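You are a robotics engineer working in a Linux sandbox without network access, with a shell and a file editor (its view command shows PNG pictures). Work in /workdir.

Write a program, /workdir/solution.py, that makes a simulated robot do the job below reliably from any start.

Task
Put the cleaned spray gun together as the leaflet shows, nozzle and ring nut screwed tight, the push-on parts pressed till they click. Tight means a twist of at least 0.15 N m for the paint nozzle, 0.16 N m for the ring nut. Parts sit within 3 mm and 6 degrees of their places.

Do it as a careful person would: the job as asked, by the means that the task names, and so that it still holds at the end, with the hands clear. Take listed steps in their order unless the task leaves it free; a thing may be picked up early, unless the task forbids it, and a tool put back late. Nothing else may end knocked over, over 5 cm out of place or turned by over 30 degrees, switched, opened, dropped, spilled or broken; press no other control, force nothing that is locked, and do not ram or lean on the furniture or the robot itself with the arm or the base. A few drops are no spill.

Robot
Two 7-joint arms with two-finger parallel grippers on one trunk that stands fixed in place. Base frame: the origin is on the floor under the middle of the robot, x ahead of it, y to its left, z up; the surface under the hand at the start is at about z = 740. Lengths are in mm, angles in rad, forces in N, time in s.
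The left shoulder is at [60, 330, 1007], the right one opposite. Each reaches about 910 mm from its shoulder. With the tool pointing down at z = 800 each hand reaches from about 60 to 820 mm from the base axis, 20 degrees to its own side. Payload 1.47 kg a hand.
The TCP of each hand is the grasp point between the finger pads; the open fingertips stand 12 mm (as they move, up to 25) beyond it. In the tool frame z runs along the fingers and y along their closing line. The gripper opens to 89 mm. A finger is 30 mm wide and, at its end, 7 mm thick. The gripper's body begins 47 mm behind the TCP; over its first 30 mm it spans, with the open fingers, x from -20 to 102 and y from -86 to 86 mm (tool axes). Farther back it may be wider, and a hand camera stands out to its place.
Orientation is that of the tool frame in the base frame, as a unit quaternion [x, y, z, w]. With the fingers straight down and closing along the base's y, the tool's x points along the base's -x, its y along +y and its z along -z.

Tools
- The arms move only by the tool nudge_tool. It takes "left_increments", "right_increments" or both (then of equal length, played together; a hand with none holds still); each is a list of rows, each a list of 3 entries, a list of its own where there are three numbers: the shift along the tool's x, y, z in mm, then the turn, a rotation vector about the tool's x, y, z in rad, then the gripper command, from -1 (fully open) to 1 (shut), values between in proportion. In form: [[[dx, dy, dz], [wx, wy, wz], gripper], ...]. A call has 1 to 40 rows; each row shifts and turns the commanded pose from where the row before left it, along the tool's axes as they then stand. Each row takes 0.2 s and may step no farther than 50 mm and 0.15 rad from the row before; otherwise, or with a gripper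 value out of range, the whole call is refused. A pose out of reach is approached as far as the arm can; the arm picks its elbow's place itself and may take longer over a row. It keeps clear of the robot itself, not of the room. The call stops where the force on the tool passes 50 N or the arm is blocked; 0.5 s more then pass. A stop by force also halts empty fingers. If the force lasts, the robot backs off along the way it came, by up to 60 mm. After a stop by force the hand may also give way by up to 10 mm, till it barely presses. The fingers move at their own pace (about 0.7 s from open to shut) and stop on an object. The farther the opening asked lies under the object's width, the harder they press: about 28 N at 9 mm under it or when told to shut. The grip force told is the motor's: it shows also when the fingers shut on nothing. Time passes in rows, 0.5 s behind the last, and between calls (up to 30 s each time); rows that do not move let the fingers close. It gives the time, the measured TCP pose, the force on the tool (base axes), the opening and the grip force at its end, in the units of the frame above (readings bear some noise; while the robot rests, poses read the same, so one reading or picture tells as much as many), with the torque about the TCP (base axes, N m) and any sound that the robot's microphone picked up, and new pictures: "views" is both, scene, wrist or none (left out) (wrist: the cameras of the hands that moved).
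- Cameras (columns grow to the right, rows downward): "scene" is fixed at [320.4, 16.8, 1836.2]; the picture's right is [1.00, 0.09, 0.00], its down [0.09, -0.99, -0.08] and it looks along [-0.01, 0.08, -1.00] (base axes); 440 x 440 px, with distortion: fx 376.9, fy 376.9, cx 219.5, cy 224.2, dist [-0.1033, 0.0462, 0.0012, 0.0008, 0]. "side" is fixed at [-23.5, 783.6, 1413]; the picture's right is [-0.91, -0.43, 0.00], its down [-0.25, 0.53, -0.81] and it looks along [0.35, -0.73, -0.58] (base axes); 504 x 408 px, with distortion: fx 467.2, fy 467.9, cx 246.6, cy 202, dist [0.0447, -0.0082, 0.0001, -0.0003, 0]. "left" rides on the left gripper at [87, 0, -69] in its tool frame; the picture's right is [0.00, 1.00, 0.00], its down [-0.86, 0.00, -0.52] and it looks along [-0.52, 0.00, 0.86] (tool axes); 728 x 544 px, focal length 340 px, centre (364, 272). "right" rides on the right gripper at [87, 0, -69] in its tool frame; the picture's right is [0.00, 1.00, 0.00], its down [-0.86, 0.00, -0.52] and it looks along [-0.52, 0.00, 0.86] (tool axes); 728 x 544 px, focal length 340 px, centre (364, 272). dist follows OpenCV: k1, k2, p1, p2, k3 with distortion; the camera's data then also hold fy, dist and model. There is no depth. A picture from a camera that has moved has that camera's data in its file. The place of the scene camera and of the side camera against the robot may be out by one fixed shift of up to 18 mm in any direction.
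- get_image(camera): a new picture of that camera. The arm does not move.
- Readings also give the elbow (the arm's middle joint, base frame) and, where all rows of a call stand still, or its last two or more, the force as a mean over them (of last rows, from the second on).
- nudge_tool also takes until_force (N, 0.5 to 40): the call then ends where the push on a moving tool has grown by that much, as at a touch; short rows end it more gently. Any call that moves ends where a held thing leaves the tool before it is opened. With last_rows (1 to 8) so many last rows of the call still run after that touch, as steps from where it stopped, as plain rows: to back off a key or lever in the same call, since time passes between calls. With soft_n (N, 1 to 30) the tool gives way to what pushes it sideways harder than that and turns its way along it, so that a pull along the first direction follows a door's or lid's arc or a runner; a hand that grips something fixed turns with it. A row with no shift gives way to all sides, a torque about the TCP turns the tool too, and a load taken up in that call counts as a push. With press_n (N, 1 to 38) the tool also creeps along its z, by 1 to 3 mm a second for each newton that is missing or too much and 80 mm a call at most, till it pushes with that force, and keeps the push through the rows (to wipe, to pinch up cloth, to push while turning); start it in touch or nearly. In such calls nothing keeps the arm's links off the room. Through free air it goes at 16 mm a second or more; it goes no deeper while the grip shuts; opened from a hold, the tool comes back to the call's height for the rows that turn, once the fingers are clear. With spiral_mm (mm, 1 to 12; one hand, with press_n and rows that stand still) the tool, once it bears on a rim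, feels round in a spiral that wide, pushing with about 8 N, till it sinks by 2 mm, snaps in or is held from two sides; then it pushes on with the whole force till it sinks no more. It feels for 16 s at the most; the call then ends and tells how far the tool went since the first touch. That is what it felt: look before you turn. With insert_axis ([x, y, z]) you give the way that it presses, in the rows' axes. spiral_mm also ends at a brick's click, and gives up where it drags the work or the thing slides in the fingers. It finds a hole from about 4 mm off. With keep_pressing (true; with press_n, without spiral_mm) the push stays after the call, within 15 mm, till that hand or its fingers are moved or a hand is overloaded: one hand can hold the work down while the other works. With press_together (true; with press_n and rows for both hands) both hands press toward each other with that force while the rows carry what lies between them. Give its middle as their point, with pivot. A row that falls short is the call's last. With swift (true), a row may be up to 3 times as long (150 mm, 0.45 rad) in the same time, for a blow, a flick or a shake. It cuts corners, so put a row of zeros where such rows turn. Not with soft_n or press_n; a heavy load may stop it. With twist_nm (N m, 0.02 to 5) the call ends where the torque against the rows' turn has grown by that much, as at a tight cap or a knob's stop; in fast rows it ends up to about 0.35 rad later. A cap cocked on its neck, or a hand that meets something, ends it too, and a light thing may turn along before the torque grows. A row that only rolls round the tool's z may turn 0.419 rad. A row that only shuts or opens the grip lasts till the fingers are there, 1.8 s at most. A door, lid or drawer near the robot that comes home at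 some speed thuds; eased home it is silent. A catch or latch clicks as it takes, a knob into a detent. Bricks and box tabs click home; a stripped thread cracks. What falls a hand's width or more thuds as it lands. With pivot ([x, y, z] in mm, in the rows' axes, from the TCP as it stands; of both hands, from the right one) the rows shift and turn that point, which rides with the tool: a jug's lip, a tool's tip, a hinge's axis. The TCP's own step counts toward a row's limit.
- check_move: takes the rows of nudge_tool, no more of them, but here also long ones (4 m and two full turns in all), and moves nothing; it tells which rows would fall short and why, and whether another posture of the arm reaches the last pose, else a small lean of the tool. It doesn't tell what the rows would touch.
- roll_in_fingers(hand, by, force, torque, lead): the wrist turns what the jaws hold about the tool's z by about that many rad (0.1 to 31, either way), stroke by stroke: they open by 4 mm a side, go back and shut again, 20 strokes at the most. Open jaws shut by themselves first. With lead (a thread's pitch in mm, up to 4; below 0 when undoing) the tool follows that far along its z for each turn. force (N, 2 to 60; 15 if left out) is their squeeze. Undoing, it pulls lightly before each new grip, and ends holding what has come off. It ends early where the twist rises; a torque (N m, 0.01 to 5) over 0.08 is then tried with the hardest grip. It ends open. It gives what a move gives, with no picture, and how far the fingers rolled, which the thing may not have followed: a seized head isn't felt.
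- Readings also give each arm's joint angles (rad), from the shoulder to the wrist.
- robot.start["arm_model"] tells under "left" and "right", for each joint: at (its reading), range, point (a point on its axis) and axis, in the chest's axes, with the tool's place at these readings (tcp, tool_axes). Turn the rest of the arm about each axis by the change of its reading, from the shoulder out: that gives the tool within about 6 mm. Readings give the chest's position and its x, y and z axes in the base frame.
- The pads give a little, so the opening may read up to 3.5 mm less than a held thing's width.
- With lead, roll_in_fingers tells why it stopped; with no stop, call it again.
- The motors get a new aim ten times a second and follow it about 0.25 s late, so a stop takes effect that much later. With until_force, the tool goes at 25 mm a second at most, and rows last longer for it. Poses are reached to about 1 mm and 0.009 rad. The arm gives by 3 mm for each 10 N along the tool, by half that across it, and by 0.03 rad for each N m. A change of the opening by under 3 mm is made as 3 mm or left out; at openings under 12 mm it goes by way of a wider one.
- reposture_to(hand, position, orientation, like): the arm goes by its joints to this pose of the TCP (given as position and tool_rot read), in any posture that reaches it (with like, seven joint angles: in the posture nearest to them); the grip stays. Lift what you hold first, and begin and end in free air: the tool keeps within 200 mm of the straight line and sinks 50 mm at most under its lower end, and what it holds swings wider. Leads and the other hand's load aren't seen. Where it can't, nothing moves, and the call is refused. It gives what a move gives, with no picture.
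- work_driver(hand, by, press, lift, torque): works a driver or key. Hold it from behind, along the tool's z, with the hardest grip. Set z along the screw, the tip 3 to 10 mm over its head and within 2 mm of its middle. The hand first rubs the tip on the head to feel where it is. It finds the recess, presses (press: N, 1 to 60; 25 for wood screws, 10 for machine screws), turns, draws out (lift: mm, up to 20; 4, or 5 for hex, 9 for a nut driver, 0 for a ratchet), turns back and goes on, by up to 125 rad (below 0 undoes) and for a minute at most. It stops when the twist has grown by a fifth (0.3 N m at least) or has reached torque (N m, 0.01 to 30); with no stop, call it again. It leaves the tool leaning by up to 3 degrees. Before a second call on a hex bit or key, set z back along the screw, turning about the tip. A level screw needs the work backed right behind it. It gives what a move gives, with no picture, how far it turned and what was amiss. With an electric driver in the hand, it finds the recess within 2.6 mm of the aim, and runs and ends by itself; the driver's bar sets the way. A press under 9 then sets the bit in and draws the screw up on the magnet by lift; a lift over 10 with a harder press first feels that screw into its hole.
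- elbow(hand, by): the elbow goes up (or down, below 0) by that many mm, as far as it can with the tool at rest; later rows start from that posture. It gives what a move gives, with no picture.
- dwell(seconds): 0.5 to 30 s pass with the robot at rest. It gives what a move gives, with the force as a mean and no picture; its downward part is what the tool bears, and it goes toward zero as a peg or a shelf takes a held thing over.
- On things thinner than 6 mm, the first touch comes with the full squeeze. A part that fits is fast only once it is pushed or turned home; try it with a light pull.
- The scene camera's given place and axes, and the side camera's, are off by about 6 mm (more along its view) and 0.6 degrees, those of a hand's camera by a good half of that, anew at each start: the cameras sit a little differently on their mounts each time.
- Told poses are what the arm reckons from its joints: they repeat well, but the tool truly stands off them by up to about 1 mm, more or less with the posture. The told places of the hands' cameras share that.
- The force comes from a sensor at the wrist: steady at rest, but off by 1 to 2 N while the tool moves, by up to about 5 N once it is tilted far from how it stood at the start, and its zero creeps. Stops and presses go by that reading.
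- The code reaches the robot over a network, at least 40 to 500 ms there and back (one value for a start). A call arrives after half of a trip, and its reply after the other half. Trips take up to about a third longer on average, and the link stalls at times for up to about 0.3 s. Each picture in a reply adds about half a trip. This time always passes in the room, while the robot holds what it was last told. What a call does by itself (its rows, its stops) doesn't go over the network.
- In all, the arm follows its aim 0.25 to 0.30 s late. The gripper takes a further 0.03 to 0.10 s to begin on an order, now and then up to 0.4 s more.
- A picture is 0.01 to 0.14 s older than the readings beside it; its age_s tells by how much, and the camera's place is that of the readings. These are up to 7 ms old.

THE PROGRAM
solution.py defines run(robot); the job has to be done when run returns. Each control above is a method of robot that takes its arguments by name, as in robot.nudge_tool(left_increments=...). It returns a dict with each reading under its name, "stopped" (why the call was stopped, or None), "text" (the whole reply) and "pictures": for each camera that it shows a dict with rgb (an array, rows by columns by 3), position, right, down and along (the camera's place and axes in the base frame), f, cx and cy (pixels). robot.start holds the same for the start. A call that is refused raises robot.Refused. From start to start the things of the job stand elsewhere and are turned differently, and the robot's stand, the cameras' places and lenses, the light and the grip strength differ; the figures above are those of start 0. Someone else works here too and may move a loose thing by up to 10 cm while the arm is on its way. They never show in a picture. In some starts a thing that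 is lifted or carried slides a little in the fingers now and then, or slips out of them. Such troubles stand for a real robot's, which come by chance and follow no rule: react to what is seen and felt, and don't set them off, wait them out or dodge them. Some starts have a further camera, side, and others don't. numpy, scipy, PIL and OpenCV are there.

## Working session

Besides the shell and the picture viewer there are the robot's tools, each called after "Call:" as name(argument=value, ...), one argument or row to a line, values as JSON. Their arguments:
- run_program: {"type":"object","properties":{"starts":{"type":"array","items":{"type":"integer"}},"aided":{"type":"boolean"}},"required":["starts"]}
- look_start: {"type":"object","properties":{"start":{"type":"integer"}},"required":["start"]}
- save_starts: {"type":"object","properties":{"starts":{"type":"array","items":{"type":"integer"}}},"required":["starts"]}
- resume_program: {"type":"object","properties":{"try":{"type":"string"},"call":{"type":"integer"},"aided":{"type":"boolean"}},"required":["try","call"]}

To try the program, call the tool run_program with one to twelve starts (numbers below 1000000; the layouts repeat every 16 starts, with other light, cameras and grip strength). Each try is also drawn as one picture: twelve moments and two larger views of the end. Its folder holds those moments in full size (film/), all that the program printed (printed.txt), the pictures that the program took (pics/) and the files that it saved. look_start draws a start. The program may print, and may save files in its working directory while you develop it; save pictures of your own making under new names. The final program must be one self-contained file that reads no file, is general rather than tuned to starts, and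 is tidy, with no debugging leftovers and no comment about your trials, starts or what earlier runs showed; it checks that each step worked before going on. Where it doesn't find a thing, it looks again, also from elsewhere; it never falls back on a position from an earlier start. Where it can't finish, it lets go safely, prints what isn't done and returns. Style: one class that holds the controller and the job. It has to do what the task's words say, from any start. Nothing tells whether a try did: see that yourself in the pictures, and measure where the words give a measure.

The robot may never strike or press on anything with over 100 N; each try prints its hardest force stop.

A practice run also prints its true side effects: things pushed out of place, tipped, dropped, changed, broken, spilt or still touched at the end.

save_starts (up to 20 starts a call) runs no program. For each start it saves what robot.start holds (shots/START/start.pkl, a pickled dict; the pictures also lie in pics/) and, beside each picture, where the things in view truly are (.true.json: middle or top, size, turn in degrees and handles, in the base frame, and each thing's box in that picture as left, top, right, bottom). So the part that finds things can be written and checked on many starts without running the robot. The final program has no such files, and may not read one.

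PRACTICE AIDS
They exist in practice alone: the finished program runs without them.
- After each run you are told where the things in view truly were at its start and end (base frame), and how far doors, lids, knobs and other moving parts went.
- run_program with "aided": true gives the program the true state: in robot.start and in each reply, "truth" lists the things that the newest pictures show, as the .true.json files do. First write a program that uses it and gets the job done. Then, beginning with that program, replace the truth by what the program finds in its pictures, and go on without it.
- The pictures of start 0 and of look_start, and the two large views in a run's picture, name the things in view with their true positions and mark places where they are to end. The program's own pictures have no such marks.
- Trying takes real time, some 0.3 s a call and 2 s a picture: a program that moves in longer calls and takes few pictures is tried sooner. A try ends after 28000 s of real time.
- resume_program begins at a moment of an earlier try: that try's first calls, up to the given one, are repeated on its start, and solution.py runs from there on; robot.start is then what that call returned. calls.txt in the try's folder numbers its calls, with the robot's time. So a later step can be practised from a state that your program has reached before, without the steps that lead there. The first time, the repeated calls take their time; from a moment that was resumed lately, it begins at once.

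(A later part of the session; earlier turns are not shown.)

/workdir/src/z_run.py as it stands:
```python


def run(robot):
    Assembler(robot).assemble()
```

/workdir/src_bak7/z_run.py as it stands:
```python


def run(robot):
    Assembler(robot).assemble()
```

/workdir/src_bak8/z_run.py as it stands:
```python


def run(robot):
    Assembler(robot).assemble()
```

```bash
cd /workdir && wc -l solution.py && python3 -m py_compile solution.py && sed -n 1,140p solution.py
```

```text
2136 solution.py
"""Puts the spray gun together in the order of its leaflet.

The hand cameras find the gun and the parts by fitting their outlines to the pictures. Each part is taken in a
hold from which it can be put on, is watched on its way, is led in by touch, is pressed till it clicks or screwed
till it is tight, and is then checked in its seat. A part that has been moved or has fallen is looked for anew.
Lengths are in mm; poses are 4 x 4 matrices in the base frame unless another frame is named.
"""
import heapq
from contextlib import suppress
from functools import lru_cache
from itertools import combinations, islice, product
from typing import NamedTuple

import cv2
import numpy as np
from scipy.ndimage import gaussian_filter, maximum_filter
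from scipy.optimize import least_squares
from scipy.spatial.transform import Rotation

inv = np.linalg.inv
norm = np.linalg.norm
radians = np.radians
UP = np.array([0.0, 0.0, 1.0])
HANDS = ("left", "right")
OPEN = 88.8
HOVER = 60.0        # how far short of a grasp the hand stops to look
RETREAT = 45.0      # how far it draws back from a part
HIGH = 970.0        # a height of the TCP at which it clears the gun
LOOKING = 0.54      # the lean at which its camera looks straight down
STEPS = 30          # the most steps that one part is given


# ---------------------------------------------------------------- poses

def frame(position=(0, 0, 0), turn=(0, 0, 0)):
    """A 4 x 4 pose from a position and a rotation vector."""
    pose = np.eye(4)
    pose[:3, :3] = Rotation.from_rotvec(np.array(turn, float)).as_matrix()
    pose[:3, 3] = position
    return pose


def apply(pose, points):
    return np.asarray(points, float) @ pose[:3, :3].T + pose[:3, 3]


def turn_of(pose):
    return Rotation.from_matrix(pose[:3, :3]).as_rotvec()


def shifted(pose, by):
    return frame(by) @ pose


def backed(tool, by):
    return tool @ frame((0, 0, -by))


def raised(pose, height):
    return shifted(pose, max(height - pose[2, 3], 0) * UP)


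def circle(count):
    """Level directions all round."""
    a = np.linspace(0, 2 * np.pi, count, endpoint=False)
    return np.stack([np.cos(a), np.sin(a), 0 * a], 1)


def wrap(angle, period=2 * np.pi):
    return (angle + period / 2) % period - period / 2


def angle_between(a, b):
    return np.arctan2(norm(np.cross(a, b)), np.dot(a, b))


def swing(a, b):
    """The shortest rotation vector that takes direction a to direction b."""
    axis = np.cross(a, b)
    if norm(axis) < 1e-9:
        return np.array([angle_between(a, b), 0.0, 0.0])
    return axis / norm(axis) * angle_between(a, b)


def onto(pose, goal):
    """The smallest motion that puts a pose's origin and z axis on those of the goal."""
    return frame(goal[:3, 3], swing(pose[:3, 2], goal[:3, 2])) @ frame(-pose[:3, 3])


def pointing_down(position, azimuth, lean=0.0):
    """A tool pose with the camera on the side of the azimuth; a positive lean raises the camera."""
    return frame(position, (0, 0, azimuth)) @ frame(turn=(np.pi, 0, 0)) @ frame(turn=(0, lean, 0))


def lean_and_azimuth(tool):
    lean = swing(-UP, tool[:3, 2])
    side = (frame(turn=-lean) @ tool)[:3, 0]
    return lean, np.arctan2(side[1], side[0])


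# ---------------------------------------------------------------- solids
# A shape is a list of solids, each (kind, pose, figures).

def turned(*profile, at=np.eye(4)):
    """A solid of revolution; its (radius, height) corners run out along the foot and up the outside."""
    return "turned", at, np.array(profile, float)


def block(low, high, at=np.eye(4)):
    return "block", at, np.sort(np.array([low, high], float), 0)


def rod(radius, low, high, at=np.eye(4)):
    return turned((0, low), (radius, low), (radius, high), (0, high), at=at)


def placed(shape, pose):
    return [(kind, pose @ at, figures) for kind, at, figures in shape]


def turned_edges(profile, eye, step):
    """Corner circles and side contours: points, tangents, outward offsets and whether they bound the view."""
    runs = np.roll(profile, -1, 0) - profile
    normals = np.stack([runs[:, 1], -runs[:, 0]], 1) / norm(runs, axis=1)[:, None]
    for (r, z), run, normal, before in zip(profile, runs, normals, np.roll(normals, 1, 0)):
        if r > 0:
            radial = circle(int(2 * np.pi * r / step) + 4)
            points = r * radial + z * UP
            faces = [n[0] * radial + n[1] * UP for n in (normal, before)]
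            facing = [((eye - points) * face).sum(1) for face in faces]
            yield points, np.cross(UP, radial), faces[0] + faces[1], facing[0] * facing[1] < 0
        count = int(norm(run) / step)
        if run[1] > 0 and count:
            grazing = (r - normal[1] * (eye[2] - z) / normal[0]) / max(norm(eye[:2]), 1e-6)
            for side in (-1, 1) if abs(grazing) < 1 else ():
                a = np.arctan2(eye[1], eye[0]) + side * np.arccos(grazing)
                plane = np.array([[np.cos(a), np.sin(a), 0], UP])
                along = (np.arange(count)[:, None] + 0.5) / count
                yield (((r, z) + along * run) @ plane, np.tile(run @ plane / norm(run), (count, 1)),
                       np.tile(normal @ plane, (count, 1)), np.ones(count, bool))
```

Call:
run_program(
  starts=[100,101,102,103,104,105],
)

```text
start 100: the program ran to its end; ended at 1109 s after 604 calls; force stops 0; side effects: none; picture: runs/075_start100/film.png
truly, at the start (base frame, mm): valve spring middle [595.0, 60.0, 758.0], turned -148.0 degrees; valve stem middle [485.0, 501.0, 766.0], turned -6.0 degrees; nozzle seal middle [375.0, 390.0, 757.0], turned -90.0 degrees; air baffle middle [595.0, 197.0, 746.0], turned 97.0 degrees; air cap middle [483.0, 345.0, 767.0], turned -69.0 degrees; air filter middle [552.0, 264.0, 767.0], turned -45.0 degrees; paint nozzle middle [629.0, 466.0, 754.0], turned 59.0 degrees; ring nut middle [412.0, 140.0, 754.0], turned -171.0 degrees; filter cover middle [611.0, 398.0, 756.0], turned -106.0 degrees; fan knob middle [344.0, 317.0, 754.0], turned 26.0 degrees; cup gasket middle [573.0, -167.0, 775.0], turned 180.0 degrees; suction tube middle [464.0, -160.0, 763.0], turned 0.0 degrees; tube strainer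 middle [381.0, -164.0, 764.0], turned 180.0 degrees; flow cup middle [560.0, 610.0, 781.0], turned -90.0 degrees; paint sieve middle [460.0, 610.0, 762.0], turned -90.0 degrees; bubble level middle [380.0, 610.0, 759.0], turned -90.0 degrees
truly, at the end (base frame, mm): valve stem middle [526.0, 109.0, 882.0], turned -21.0 degrees; nozzle seal middle [525.0, 110.0, 867.0], turned -132.0 degrees; air baffle middle [525.0, 110.0, 871.0], turned 81.0 degrees; air cap middle [525.0, 110.0, 898.0], turned -91.0 degrees; air filter middle [526.0, 170.0, 811.0], turned -78.0 degrees; paint nozzle middle [525.0, 110.0, 890.0], turned -22.0 degrees; ring nut middle [525.0, 110.0, 872.0], turned -176.0 degrees; filter cover middle [525.0, 170.0, 827.0], turned -165.0 degrees; fan knob middle [469.0, 110.0, 819.0], turned 26.0 degrees; cup gasket middle [525.0, 35.0, 840.0], turned 180.0 degrees; suction tube middle [525.0, -12.0, 840.0], turned 0.0 degrees; tube strainer middle [525.0, -64.0, 840.0], turned 179.0 degrees; bubble level middle [380.0, 610.0, 759.0], turned -90.0 degrees; paint sieve middle [460.0, 610.0, 762.0], turned -90.0 degrees; flow cup middle [560.0, 610.0, 781.0], turned -90.0 degrees
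The spray gun is put together.

start 101: the program ran to its end; ended at 734 s after 402 calls; force stops 0; side effects: none; picture: runs/075_start101/film.png
truly, at the start (base frame, mm): valve spring middle [581.0, 214.0, 758.0], turned -71.0 degrees; valve stem middle [524.0, -15.0, 766.0], turned -122.0 degrees; nozzle seal middle [275.0, 240.0, 757.0], turned -90.0 degrees; air baffle middle [347.0, 16.0, 746.0], turned -17.0 degrees; air cap middle [319.0, -85.0, 761.0], turned 138.0 degrees; air filter middle [268.0, 5.0, 761.0], turned -103.0 degrees; paint nozzle middle [325.0, -175.0, 754.0], turned 62.0 degrees; ring nut middle [472.0, 169.0, 760.0], turned -173.0 degrees; filter cover middle [630.0, 263.0, 750.0], turned 102.0 degrees; fan knob middle [313.0, 143.0, 754.0], turned -61.0 degrees; cup gasket middle [473.0, -317.0, 775.0], turned 180.0 degrees; suction tube middle [364.0, -310.0, 763.0], turned 0.0 degrees; tube strainer middle [281.0, -314.0, 764.0], turned 180.0 degrees
truly, at the end (base frame, mm): valve spring middle [581.0, 214.0, 758.0], turned -71.0 degrees; valve stem middle [524.0, -15.0, 766.0], turned -122.0 degrees; nozzle seal middle [275.0, 240.0, 757.0], turned -90.0 degrees; air baffle middle [347.0, 16.0, 746.0], turned -17.0 degrees; air cap middle [319.0, -85.0, 761.0], turned 138.0 degrees; air filter middle [268.0, 5.0, 761.0], turned -103.0 degrees; paint nozzle middle [330.0, -178.0, 751.0], turned 62.0 degrees; ring nut middle [472.0, 169.0, 760.0], turned -173.0 degrees; filter cover middle [630.0, 263.0, 750.0], turned 102.0 degrees; fan knob middle [351.0, -167.0, 748.0], turned 155.0 degrees; cup gasket middle [473.0, -317.0, 775.0], turned 180.0 degrees; suction tube middle [364.0, -310.0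, 763.0], turned 0.0 degrees; tube strainer middle [281.0, -314.0, 764.0], turned 180.0 degrees; flow cup middle [460.0, 460.0, 781.0], turned -90.0 degrees; paint sieve middle [360.0, 460.0, 762.0], turned -90.0 degrees; bubble level middle [280.0, 460.0, 759.0], turned -90.0 degrees
Stopped (fan knob: it isn't to be found). Not done: fan knob, air filter, filter cover, valve spring, valve stem, nozzle seal, paint nozzle, air baffle, air cap, ring nut, cup gasket, suction tube, tube strainer.

start 102: the program ran to its end; ended at 1030 s after 603 calls; force stops 0; side effects: none; picture: runs/075_start102/film.png
truly, at the start (base frame, mm): valve spring middle [300.0, -90.0, 758.0], turned -157.0 degrees; valve stem middle [401.0, -61.0, 766.0], turned -92.0 degrees; nozzle seal middle [325.0, 240.0, 757.0], turned -90.0 degrees; air baffle middle [318.0, -187.0, 746.0], turned 49.0 degrees; air cap middle [441.0, 367.0, 761.0], turned -64.0 degrees; air filter middle [502.0, 360.0, 761.0], turned 32.0 degrees; paint nozzle middle [406.0, -147.0, 754.0], turned -1.0 degrees; ring nut middle [452.0, 179.0, 760.0], turned -75.0 degrees; filter cover middle [544.0, 219.0, 756.0], turned -144.0 degrees; fan knob middle [577.0, -111.0, 748.0], turned 148.0 degrees; cup gasket middle [523.0, -317.0, 775.0], turned 180.0 degrees; suction tube middle [414.0, -310.0, 763.0], turned 0.0 degrees; tube strainer middle [331.0, -314.0, 764.0], turned 180.0 degrees; leaflet middle [768.0, -66.0, 873.0], turned -102.0 degrees
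truly, at the end (base frame, mm): valve spring middle [476.0, -40.0, 863.0], turned -167.0 degrees; valve stem middle [476.0, -41.0, 882.0], turned 12.0 degrees; nozzle seal middle [474.0, -40.0, 867.0], turned -127.0 degrees; air baffle middle [475.0, -40.0, 871.0], turned 46.0 degrees; air cap middle [476.0, -40.0, 898.0], turned -90.0 degrees; air filter middle [476.0, 20.0, 811.0], turned -11.0 degrees; paint nozzle middle [475.0, -40.0, 890.0], turned -96.0 degrees; ring nut middle [475.0, -40.0, 872.0], turned -93.0 degrees; filter cover middle [475.0, 20.0, 827.0], turned 172.0 degrees; fan knob middle [419.0, -40.0, 819.0], turned 147.0 degrees; cup gasket middle [475.0, -115.0, 840.0], turned 180.0 degrees; suction tube middle [475.0, -162.0, 840.0], turned 1.0 degrees; tube strainer middle [475.0, -214.0, 840.0], turned 179.0 degrees; paint sieve middle [410.0, 460.0, 762.0], turned -90.0 degrees; bubble level middle [330.0, 460.0, 759.0], turned -90.0 degrees; flow cup middle [510.0, 460.0, 781.0], turned -90.0 degrees
The spray gun is put together.

start 103: the program ran to its end; ended at 1098 s after 616 calls; force stops 0; side effects: none; picture: runs/075_start103/film.png
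truly, at the start (base frame, mm): valve spring middle [313.0, -39.0, 758.0], turned 94.0 degrees; valve stem middle [353.0, 118.0, 766.0], turned 123.0 degrees; nozzle seal middle [325.0, 390.0, 757.0], turned -90.0 degrees; air baffle middle [561.0, 419.0, 752.0], turned 58.0 degrees; air cap middle [530.0, 344.0, 767.0], turned -26.0 degrees; air filter middle [633.0, 424.0, 761.0], turned 70.0 degrees; paint nozzle middle [383.0, 179.0, 754.0], turned 69.0 degrees; ring nut middle [550.0, 219.0, 760.0], turned 51.0 degrees; filter cover middle [381.0, 284.0, 756.0], turned -179.0 degrees; fan knob middle [405.0, 34.0, 748.0], turned 120.0 degrees; cup gasket middle [523.0, -167.0, 775.0], turned -180.0 degrees; suction tube middle [414.0, -160.0, 763.0], turned 0.0 degrees; tube strainer middle [331.0, -164.0, 764.0], turned 180.0 degrees
truly, at the end (base frame, mm): valve spring middle [476.0, 110.0, 863.0], turned 135.0 degrees; valve stem middle [476.0, 110.0, 882.0], turned 135.0 degrees; air cap middle [475.0, 110.0, 898.0], turned -89.0 degrees; paint nozzle middle [475.0, 110.0, 890.0], turned -156.0 degrees; ring nut middle [475.0, 110.0, 872.0], turned 11.0 degrees; filter cover middle [475.0, 170.0, 827.0], turned 137.0 degrees; fan knob middle [419.0, 110.0, 819.0], turned 135.0 degrees; cup gasket middle [475.0, 36.0, 840.0], turned -180.0 degrees; suction tube middle [475.0, -12.0, 840.0], turned 0.0 degrees; tube strainer middle [475.0, -64.0, 840.0], turned 179.0 degrees; paint sieve middle [410.0, 610.0, 762.0], turned -90.0 degrees; bubble level middle [330.0, 610.0, 759.0], turned -90.0 degrees; flow cup middle [510.0, 610.0, 781.0], turned -90.0 degrees
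The spray gun is put together.

start 104: the program ran to its end; ended at 1558 s after 861 calls; force stops 0; side effects: none; picture: runs/075_start104/film.png
truly, at the start (base frame, mm): valve spring middle [419.0, -8.0, 758.0], turned 63.0 degrees; valve stem middle [355.0, -138.0, 766.0], turned 42.0 degrees; nozzle seal middle [325.0, 240.0, 757.0], turned -90.0 degrees; air baffle middle [587.0, -146.0, 746.0], turned -77.0 degrees; air cap middle [545.0, 60.0, 764.0], turned -161.0 degrees; air filter middle [484.0, 138.0, 767.0], turned 109.0 degrees; paint nozzle middle [412.0, -196.0, 751.0], turned -7.0 degrees; ring nut middle [343.0, 300.0, 758.0], turned -93.0 degrees; filter cover middle [302.0, -52.0, 750.0], turned 131.0 degrees; fan knob middle [442.0, 83.0, 754.0], turned -131.0 degrees; cup gasket middle [523.0, -317.0, 775.0], turned -180.0 degrees; suction tube middle [414.0, -310.0, 763.0], turned 0.0 degrees; tube strainer middle [331.0, -314.0, 764.0], turned 180.0 degrees; leaflet middle [756.0, -62.0, 873.0], turned -99.0 degrees
truly, at the end (base frame, mm): valve spring middle [475.0, -40.0, 863.0], turned -35.0 degrees; valve stem middle [475.0, -40.0, 883.0], turned 27.0 degrees; nozzle seal middle [475.0, -40.0, 867.0], turned -127.0 degrees; air baffle middle [475.0, -39.0, 871.0], turned -76.0 degrees; air cap middle [475.0, -40.0, 898.0], turned 91.0 degrees; air filter middle [476.0, 20.0, 811.0], turned 96.0 degrees; paint nozzle middle [475.0, -40.0, 890.0], turned -64.0 degrees; ring nut middle [475.0, -40.0, 872.0], turned -134.0 degrees; filter cover middle [475.0, 20.0, 827.0], turned 136.0 degrees; fan knob middle [419.0, -40.0, 819.0], turned -123.0 degrees; cup gasket middle [482.0, -192.0, 763.0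], turned -93.0 degrees; suction tube middle [414.0, -310.0, 763.0], turned 0.0 degrees; tube strainer middle [331.0, -314.0, 764.0], turned 180.0 degrees; paint sieve middle [410.0, 460.0, 762.0], turned -90.0 degrees; bubble level middle [330.0, 460.0, 759.0], turned -90.0 degrees; flow cup middle [510.0, 460.0, 781.0], turned -90.0 degrees
Stopped (cup gasket: it isn't to be found). Not done: cup gasket, suction tube, tube strainer.

start 105: the program ran to its end; ended at 1062 s after 515 calls; force stops 0; side effects: none; picture: runs/075_start105/film.png
truly, at the start (base frame, mm): valve spring middle [417.0, 201.0, 764.0], turned -35.0 degrees; valve stem middle [346.0, 454.0, 766.0], turned -158.0 degrees; nozzle seal middle [325.0, 340.0, 757.0], turned -90.0 degrees; air baffle middle [542.0, 62.0, 746.0], turned 50.0 degrees; air cap middle [637.0, 383.0, 761.0], turned 12.0 degrees; air filter middle [520.0, 240.0, 767.0], turned -146.0 degrees; paint nozzle middle [376.0, 11.0, 754.0], turned 36.0 degrees; ring nut middle [300.0, 154.0, 758.0], turned 66.0 degrees; filter cover middle [541.0, 372.0, 756.0], turned 30.0 degrees; fan knob middle [396.0, 111.0, 748.0], turned 83.0 degrees; cup gasket middle [523.0, -217.0, 775.0], turned -180.0 degrees; suction tube middle [414.0, -210.0, 763.0], turned 0.0 degrees; tube strainer middle [331.0, -214.0, 764.0], turned 180.0 degrees
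truly, at the end (base frame, mm): valve spring middle [475.0, 60.0, 863.0], turned -75.0 degrees; valve stem middle [536.0, 74.0, 751.0], turned -158.0 degrees; nozzle seal middle [325.0, 340.0, 757.0], turned -90.0 degrees; air baffle middle [555.0, 49.0, 746.0], turned 26.0 degrees; air cap middle [637.0, 383.0, 761.0], turned 12.0 degrees; air filter middle [475.0, 120.0, 811.0], turned -175.0 degrees; paint nozzle middle [376.0, 11.0, 754.0], turned 36.0 degrees; ring nut middle [300.0, 154.0, 758.0], turned 66.0 degrees; filter cover middle [475.0, 120.0, 827.0], turned -30.0 degrees; fan knob middle [419.0, 60.0, 819.0], turned -22.0 degrees; cup gasket middle [523.0, -217.0, 775.0], turned -180.0 degrees; suction tube middle [414.0, -210.0, 763.0], turned 0.0 degrees; tube strainer middle [331.0, -214.0, 764.0], turned 180.0 degrees; bubble level middle [330.0, 560.0, 759.0], turned -90.0 degrees; paint sieve middle [410.0, 560.0, 762.0], turned -90.0 degrees; flow cup middle [510.0, 560.0, 781.0], turned -90.0 degrees
Stopped (valve stem: it isn't to be found). Not done: valve stem, nozzle seal, paint nozzle, air baffle, air cap, ring nut, cup gasket, suction tube, tube strainer.
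```

```bash
cd /workdir && ls runs/075_start101 runs/075_start101/pics | head -40; cut -c1-200 runs/075_start101/calls.txt | head -70; ls; cat build.py
```

```text
runs/075_start101:
calls.txt
film
film.png
pics
printed.txt
solution.py

runs/075_start101/pics:
000_left.json
000_left.png
000_right.json
000_right.png
000_scene.json
000_scene.png
000_side.json
000_side.png
006_left.json
006_left.png
010_left.json
010_left.png
012_left.json
012_left.png
015_left.json
015_left.png
017_left.json
017_left.png
020_left.json
020_left.png
022_left.json
022_left.png
025_left.json
025_left.png
027_left.json
027_left.png
030_left.json
030_left.png
037_right.json
037_right.png
039_right.json
1 0.9 s nudge_tool
2 4.2 s reposture_to
3 5.1 s nudge_tool
4 9.4 s reposture_to
5 9.5 s get_image
6 14.2 s nudge_tool
7 15.9 s nudge_tool
8 16.0 s get_image
9 18.0 s nudge_tool
10 18.2 s get_image
11 21.1 s nudge_tool
12 21.3 s get_image
13 24.7 s nudge_tool
14 24.8 s get_image
15 28.1 s nudge_tool
16 28.2 s get_image
17 30.2 s nudge_tool
18 30.3 s get_image
19 37.1 s nudge_tool
20 37.3 s get_image
21 40.4 s nudge_tool
22 40.6 s get_image
23 42.5 s nudge_tool
24 42.6 s get_image
25 47.5 s nudge_tool
26 50.4 s reposture_to
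27 53.1 s nudge_tool
28 54.5 s nudge_tool
29 54.7 s get_image
30 57.5 s nudge_tool
31 57.7 s get_image
32 61.2 s nudge_tool
33 61.3 s get_image
34 64.6 s nudge_tool
35 64.7 s get_image
36 67.9 s nudge_tool
37 68.0 s get_image
38 69.8 s nudge_tool
39 69.9 s get_image
40 76.7 s nudge_tool
41 76.8 s get_image
42 80.0 s nudge_tool
43 80.2 s get_image
44 82.1 s nudge_tool
45 82.2 s get_image
46 86.8 s nudge_tool
47 86.9 s get_image
48 89.8 s nudge_tool
49 89.9 s get_image
50 93.2 s nudge_tool
51 93.3 s get_image
52 96.2 s nudge_tool
53 96.3 s get_image
54 99.6 s nudge_tool
55 99.7 s get_image
56 102.6 s nudge_tool
57 102.7 s get_image
58 104.2 s nudge_tool
59 106.8 s reposture_to
60 109.4 s nudge_tool
61 109.6 s get_image
62 112.5 s nudge_tool
63 112.6 s get_image
64 115.7 s nudge_tool
65 115.8 s get_image
66 118.7 s nudge_tool
67 118.8 s get_image
68 149.1 s check_move
69 152.2 s nudge_tool
70 152.3 s get_image
__pycache__
base.py
build.py
cfg
chk
dev0.py
devbase.py
f
g
lg
lib.py
pics
runs
s
shots
solution.py
src
src_bak1
src_bak2
src_bak3
src_bak4
src_bak5
src_bak6
src_bak7
src_bak8
start0
tmp
import glob,sys
src=''.join(open(f).read() for f in sorted(glob.glob('/workdir/src/[a-y]_*.py')))
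if len(sys.argv)>1: src+='\n\n'+open('/workdir/devbase.py').read()+open(sys.argv[1]).read()
else: src=''.join(l for l in src.splitlines(True) if not l.strip().startswith("print('"))+open('/workdir/src/z_run.py').read()
open('/workdir/solution.py','w').write(src); compile(src,'s','exec'); print(src.count('\n'),'lines')
```

View /workdir/runs/075_start101/film.png

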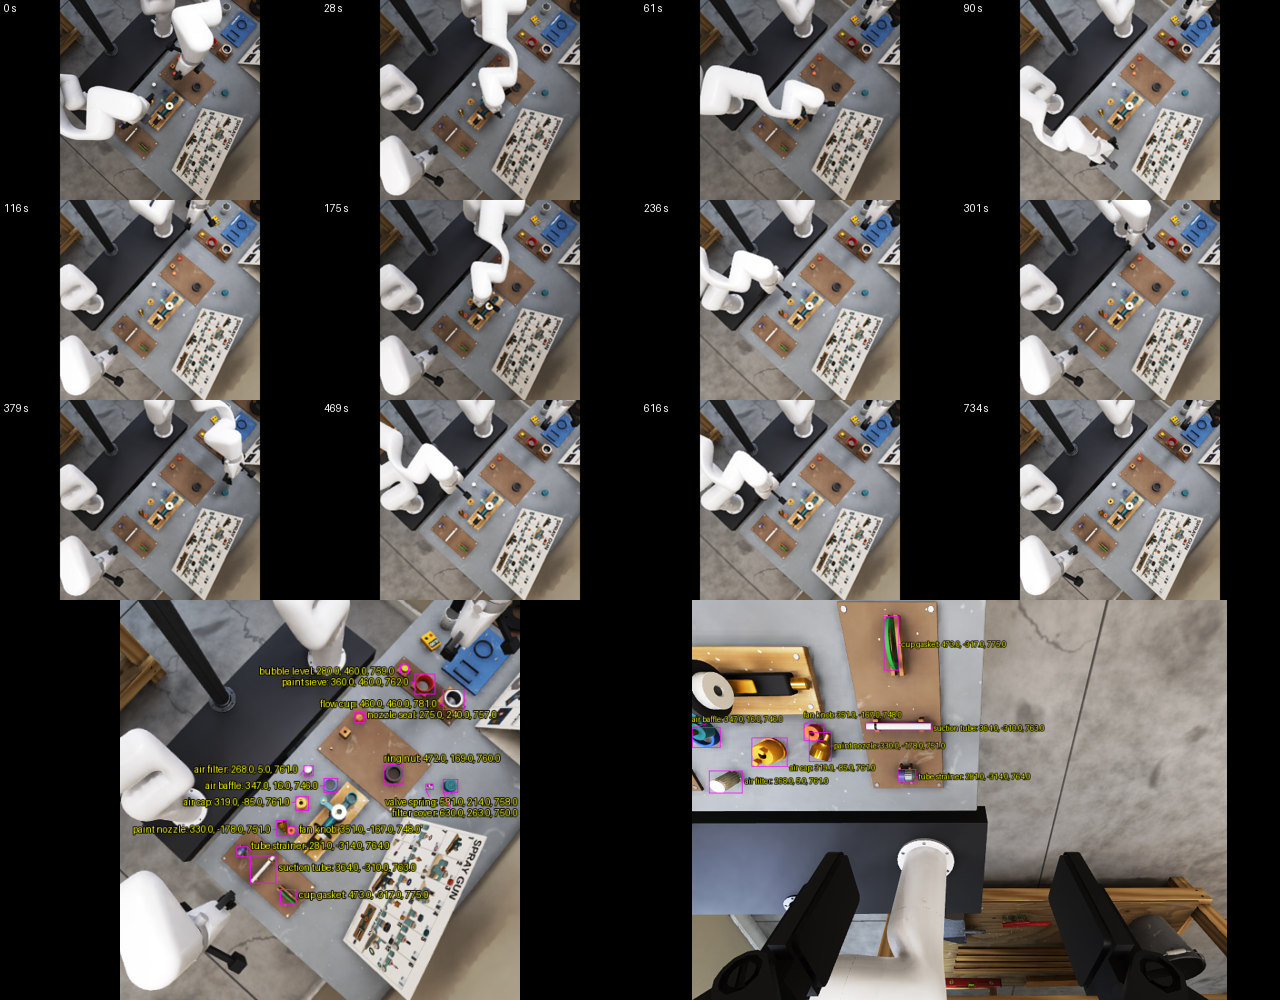

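```bash
cd /workdir && wc -l src/* && cat devbase.py tmp/full.py && cat chk s f g cfg | head -80
```

```text
   298 src/a_geometry.py
   203 src/b_models.py
   285 src/c_vision.py
   101 src/d_grasps.py
   168 src/e_controller.py
    36 src/f_bench.py
   228 src/g_finding.py
   243 src/h_planning.py
   471 src/i_handling.py
   109 src/j_job.py
     4 src/z_run.py
  2146 total
import os,pickle,sys,time,traceback
np.set_printoptions(suppress=True,precision=2,linewidth=200)
class Dev(Assembler):
    n=0; calls=0; verbose=True
    def __init__(s,robot):
        s.out=sys.stdout; sys.stdout=open('log.txt','w',buffering=1); os.makedirs('my',exist_ok=True); s.t0=time.time()
        robot.start.setdefault('arm_model',None)
        super().__init__(robot)
    def look(s,hand,tag=''):
        v=super().look(hand); p=s.reading['pictures'][hand]; s.truth=s.reading.get('truth'); s.n+=1
        q=dict(p); q['rgb']=None
        tag=tag or '_'+sys._getframe(1).f_code.co_name+'_'+getattr(s,'now','')
        name=f'my/{s.n:03d}{tag}'
        cv2.imwrite(name+'.png',np.asarray(p['rgb'])[:,:,::-1])
        pickle.dump(dict(pic=q,truth=s.truth,hand=hand,width=s.width(hand),offset=s.offset[hand],camera=s.camera[hand],correction=s.correction[hand],gun=s.gun,tool=s.tool(hand),loose=dict(s.loose),fitted=dict(s.fitted),held=tuple(s.hold) if s.hold else None,leaflet=s.leaflet,grey=s.grey[hand]),open(name+'.pkl','wb'))
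        if s.verbose: print('look',hand,name,'bias',s.bias[hand])
        v['n']=s.n
        return v
    def call(s,name,**k):
        r=super().call(name,**k); s.calls+=1
        if name not in('get_image',):
            import re
            extra=[l for l in r['text'].split('\n') if not re.match(r'(time|left|right|chest|stops so far)[ _:]',l) and l.strip()]
            if extra: print('   >>',name,' | '.join(extra)[:400])
        return r
    def reachable(s,h,w):
        s.calls+=1; ok=super().reachable(h,w)
        if not ok: print('unreachable',h,[(p[:3,3].round().tolist(),np.degrees(lean_and_azimuth(p)[1]).round()) for p in w[-3:]])
        return ok
    def checkpoint(s,name):
        s.call('dwell',seconds=0.5)
        pickle.dump({k:v for k,v in s.__dict__.items() if k not in('robot','out','reading')},open(f'my/ck_{name}.ck','wb'));print('CHECKPOINT',name,s.calls,s.reading['time'])
    def restore(s,f):
        s.__dict__.update(pickle.load(open(f,'rb')));s.t0=time.time()
    def true(s,name,show=True):
        t=[t for t in s.truth or [] if t['name']==name]
        if t and show: print('TRUTH',name,np.array(t[0]['centre'])-s.gun[:3,3],'foot/top',np.array(t[0]['foot_top_z'])-740,'tilt',t[0]['tilt'],'yaw',t[0]['yaw'])
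        return t[0] if t else None
    def move(s,h,w,*a,**k):
        ok=super().move(h,w,*a,**k)
        if s.verbose or not ok: print('move',h,ok,w[-1][:3,3],s.tool(h)[:3,3]-w[-1][:3,3],s.force(h),k or '',s.reading['stopped'] or '',s.reading[h+'_joint angles'] if not ok else '')
        return ok
    def grip(s,h,w):
        r=super().grip(h,w)
        if s.verbose: print('grip',h,round(w,1),r,s.reading[h+'_grasp_force'],s.force(h))
        return r
class Full(Dev):
    def cmp(s,name,pose,tag):
        t=s.true(name,False)
        if t: print('  CMP',tag,name,'err',middle_of(name,pose)-t['centre'],'tilt est %.1f true %.1f'%(np.degrees(angle_between(pose[:3,2],UP)),t['tilt']))
    def mount(s,name):
        s.now=name.split()[1]; print('=====',name,'t=%.0f real=%.0f'%(s.reading['time'],time.time()-s.t0)); s.checkpoint(s.now)
        super().mount(name)
    def plan_pick(s,name):
        t=time.time(); r=super().plan_pick(name)
        if r is None: print("  plan: none %.1fs"%(time.time()-t)); return r
        h,tool,held,direct=r
        print('  plan',name,h,'direct',direct,'lean %.0f az %.0f'%(lean_of(tool),np.degrees(lean_and_azimuth(tool)[1])),'held',held[:3,3],held[:3,2],'%.1fs'%(time.time()-t)); return r
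    def close_on(s,h,name,held):
        s.cmp(name,s.loose[name],'located'); super().close_on(h,name,held); s.cmp(name,s.tool(h)@s.hold.pose,'gripped w=%.1f s0=%.2f'%(s.width(h),s.hold.score))
    def held_in(s,v):
        old=s.hold; p=super().held_in(v)
        if s.hold is not old: print('  SLID',(s.hold.pose-old.pose)[:3,3],'%.1f deg'%np.degrees(angle_between(s.hold.pose[:3,2],old.pose[:3,2])))
        s.cmp(s.hold.name,p,'held w=%.1f s0=%.2f'%(s.width(s.hand),s.hold.score)); return p
    def on_seat(s,name,v):
        t=s.true(name,False)
        if t: print('  TRUE seat miss',np.array(t['centre'])-middle_of(name,s.gun@PARTS[name].seat),'tilt',t['tilt'],'yaw',t['yaw'])
        return super().on_seat(name,v)
    def search(s):
        if s.strayed: print('  SEARCH',list(s.strayed))
        super().search()
    def set_up(s):
        super().set_up(); print('gun',s.gun[:3,3],turn_of(s.gun)*1000,'offset',s.offset['right'],'leaflet',bool(s.leaflet))
def run(robot):
    j=Full(robot)
    try:
        if RESUME:
            j.restore(RESUME[0]); j.reading=dict(robot.start); j.done=list(j.fitted)
            if 'grey' not in pickle.load(open(RESUME[0],'rb')): j.grey={'left':np.float32([160,162,160]),'right':np.float32([155,150,137])}
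            for name in PARTS:
                if name not in j.done and name.split()[1] not in RESUME[1:]: j.mount(name); j.done.append(name)
                elif name not in j.done: break
            j.stand_clear()
        else: j.assemble()
    except Exception: traceback.print_exc(file=sys.stdout)
    print('END t=%.0f real=%.0f'%(j.reading['time'],time.time()-j.t0))
    sys.stdout=j.out
    L=[l.strip()[:90] for l in open('log.txt') if l.startswith(('SETBACK','Stopped','The spray','END','Traceback'))]
    print(' | '.join(dict.fromkeys(L)).replace('SETBACK ','')[-500:])
RESUME=None
#!/usr/bin/env python3
# chk RUN : clicks, torque stops and setbacks for each start of a run
import sys,glob,re
for d in sorted(glob.glob(f'/workdir/runs/{sys.argv[1]}_start*'),key=lambda d:int(d.split('start')[1])):
    t=open(d+'/log.txt').read()
    print(d.split('/')[-1],'snaps',t.count('heard: snap')+t.count('heard: click'),'tight',t.count('rose to the torque'),'thuds',t.count('thud'),'setbacks',t.count('SETBACK'),'slid',t.count('SLID'),re.findall(r'END.*',t))
#!/bin/bash
# s RUN START part [n]: short story of a part
awk -v p="$3" '/^=====/{on=($0 ~ p)} on' runs/$1_start$2/log.txt | awk '/^look/{n=substr($3,4,index($3,"_")-4)} /candidate|perch/{split($0,a," "); if (a[4]>0.45 && $0!=last) print n, $0; last=$0; next} /watch/{if ($NF<0.26) print n,$0; next} /SETBACK|plan|pressing|TRUTH|drag |short|CMP loc|FLIP|inserted|pushed/{print n, $0}' | sed -e 's/  */ /g' -e 's/candidate [a-z]* [a-z]*/c/' -e "s/ [a-z]* $3//" -e 's/ held .*//' | cut -c1-100 | head -${4:-30}
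#!/bin/bash
# f RUN START [width]
sed -e 's/stopped in row \([0-9]*\) ([a-z]* hand): the force on the tool changed by as much as was asked; the commanded pose now lies on the row.s line, as far along as the tool got/STOP\1/' runs/$1_start$2/log.txt | grep -v -e '^move .* True' -e '^look' -e '^grip' -e 'STOP[0-9]*$' -e "until_force': [0-9.]*} STOP" -e CHECKP -e track -e 'CMP held' -e 'heard: snap$' | awk '!(/watch/ && $NF>0.33)' | cut -c1-${3:-150}
#!/bin/bash
# g RUN START part : log of one part
./f $1 $2 ${4:-150} | awk -v p="$3" '/^=====/{on=($0 ~ p)} on'
#!/bin/bash
# cfg 'RESUME' SEED 'DROPS'
cd /workdir; sed -i '/^RESUME=/,$d' tmp/drop.py; echo "RESUME=$1;SEED=$2
DROPS=${3:-[n.split()[1] for n in PARTS]}" >> tmp/drop.py; python3 build.py tmp/drop.py
```

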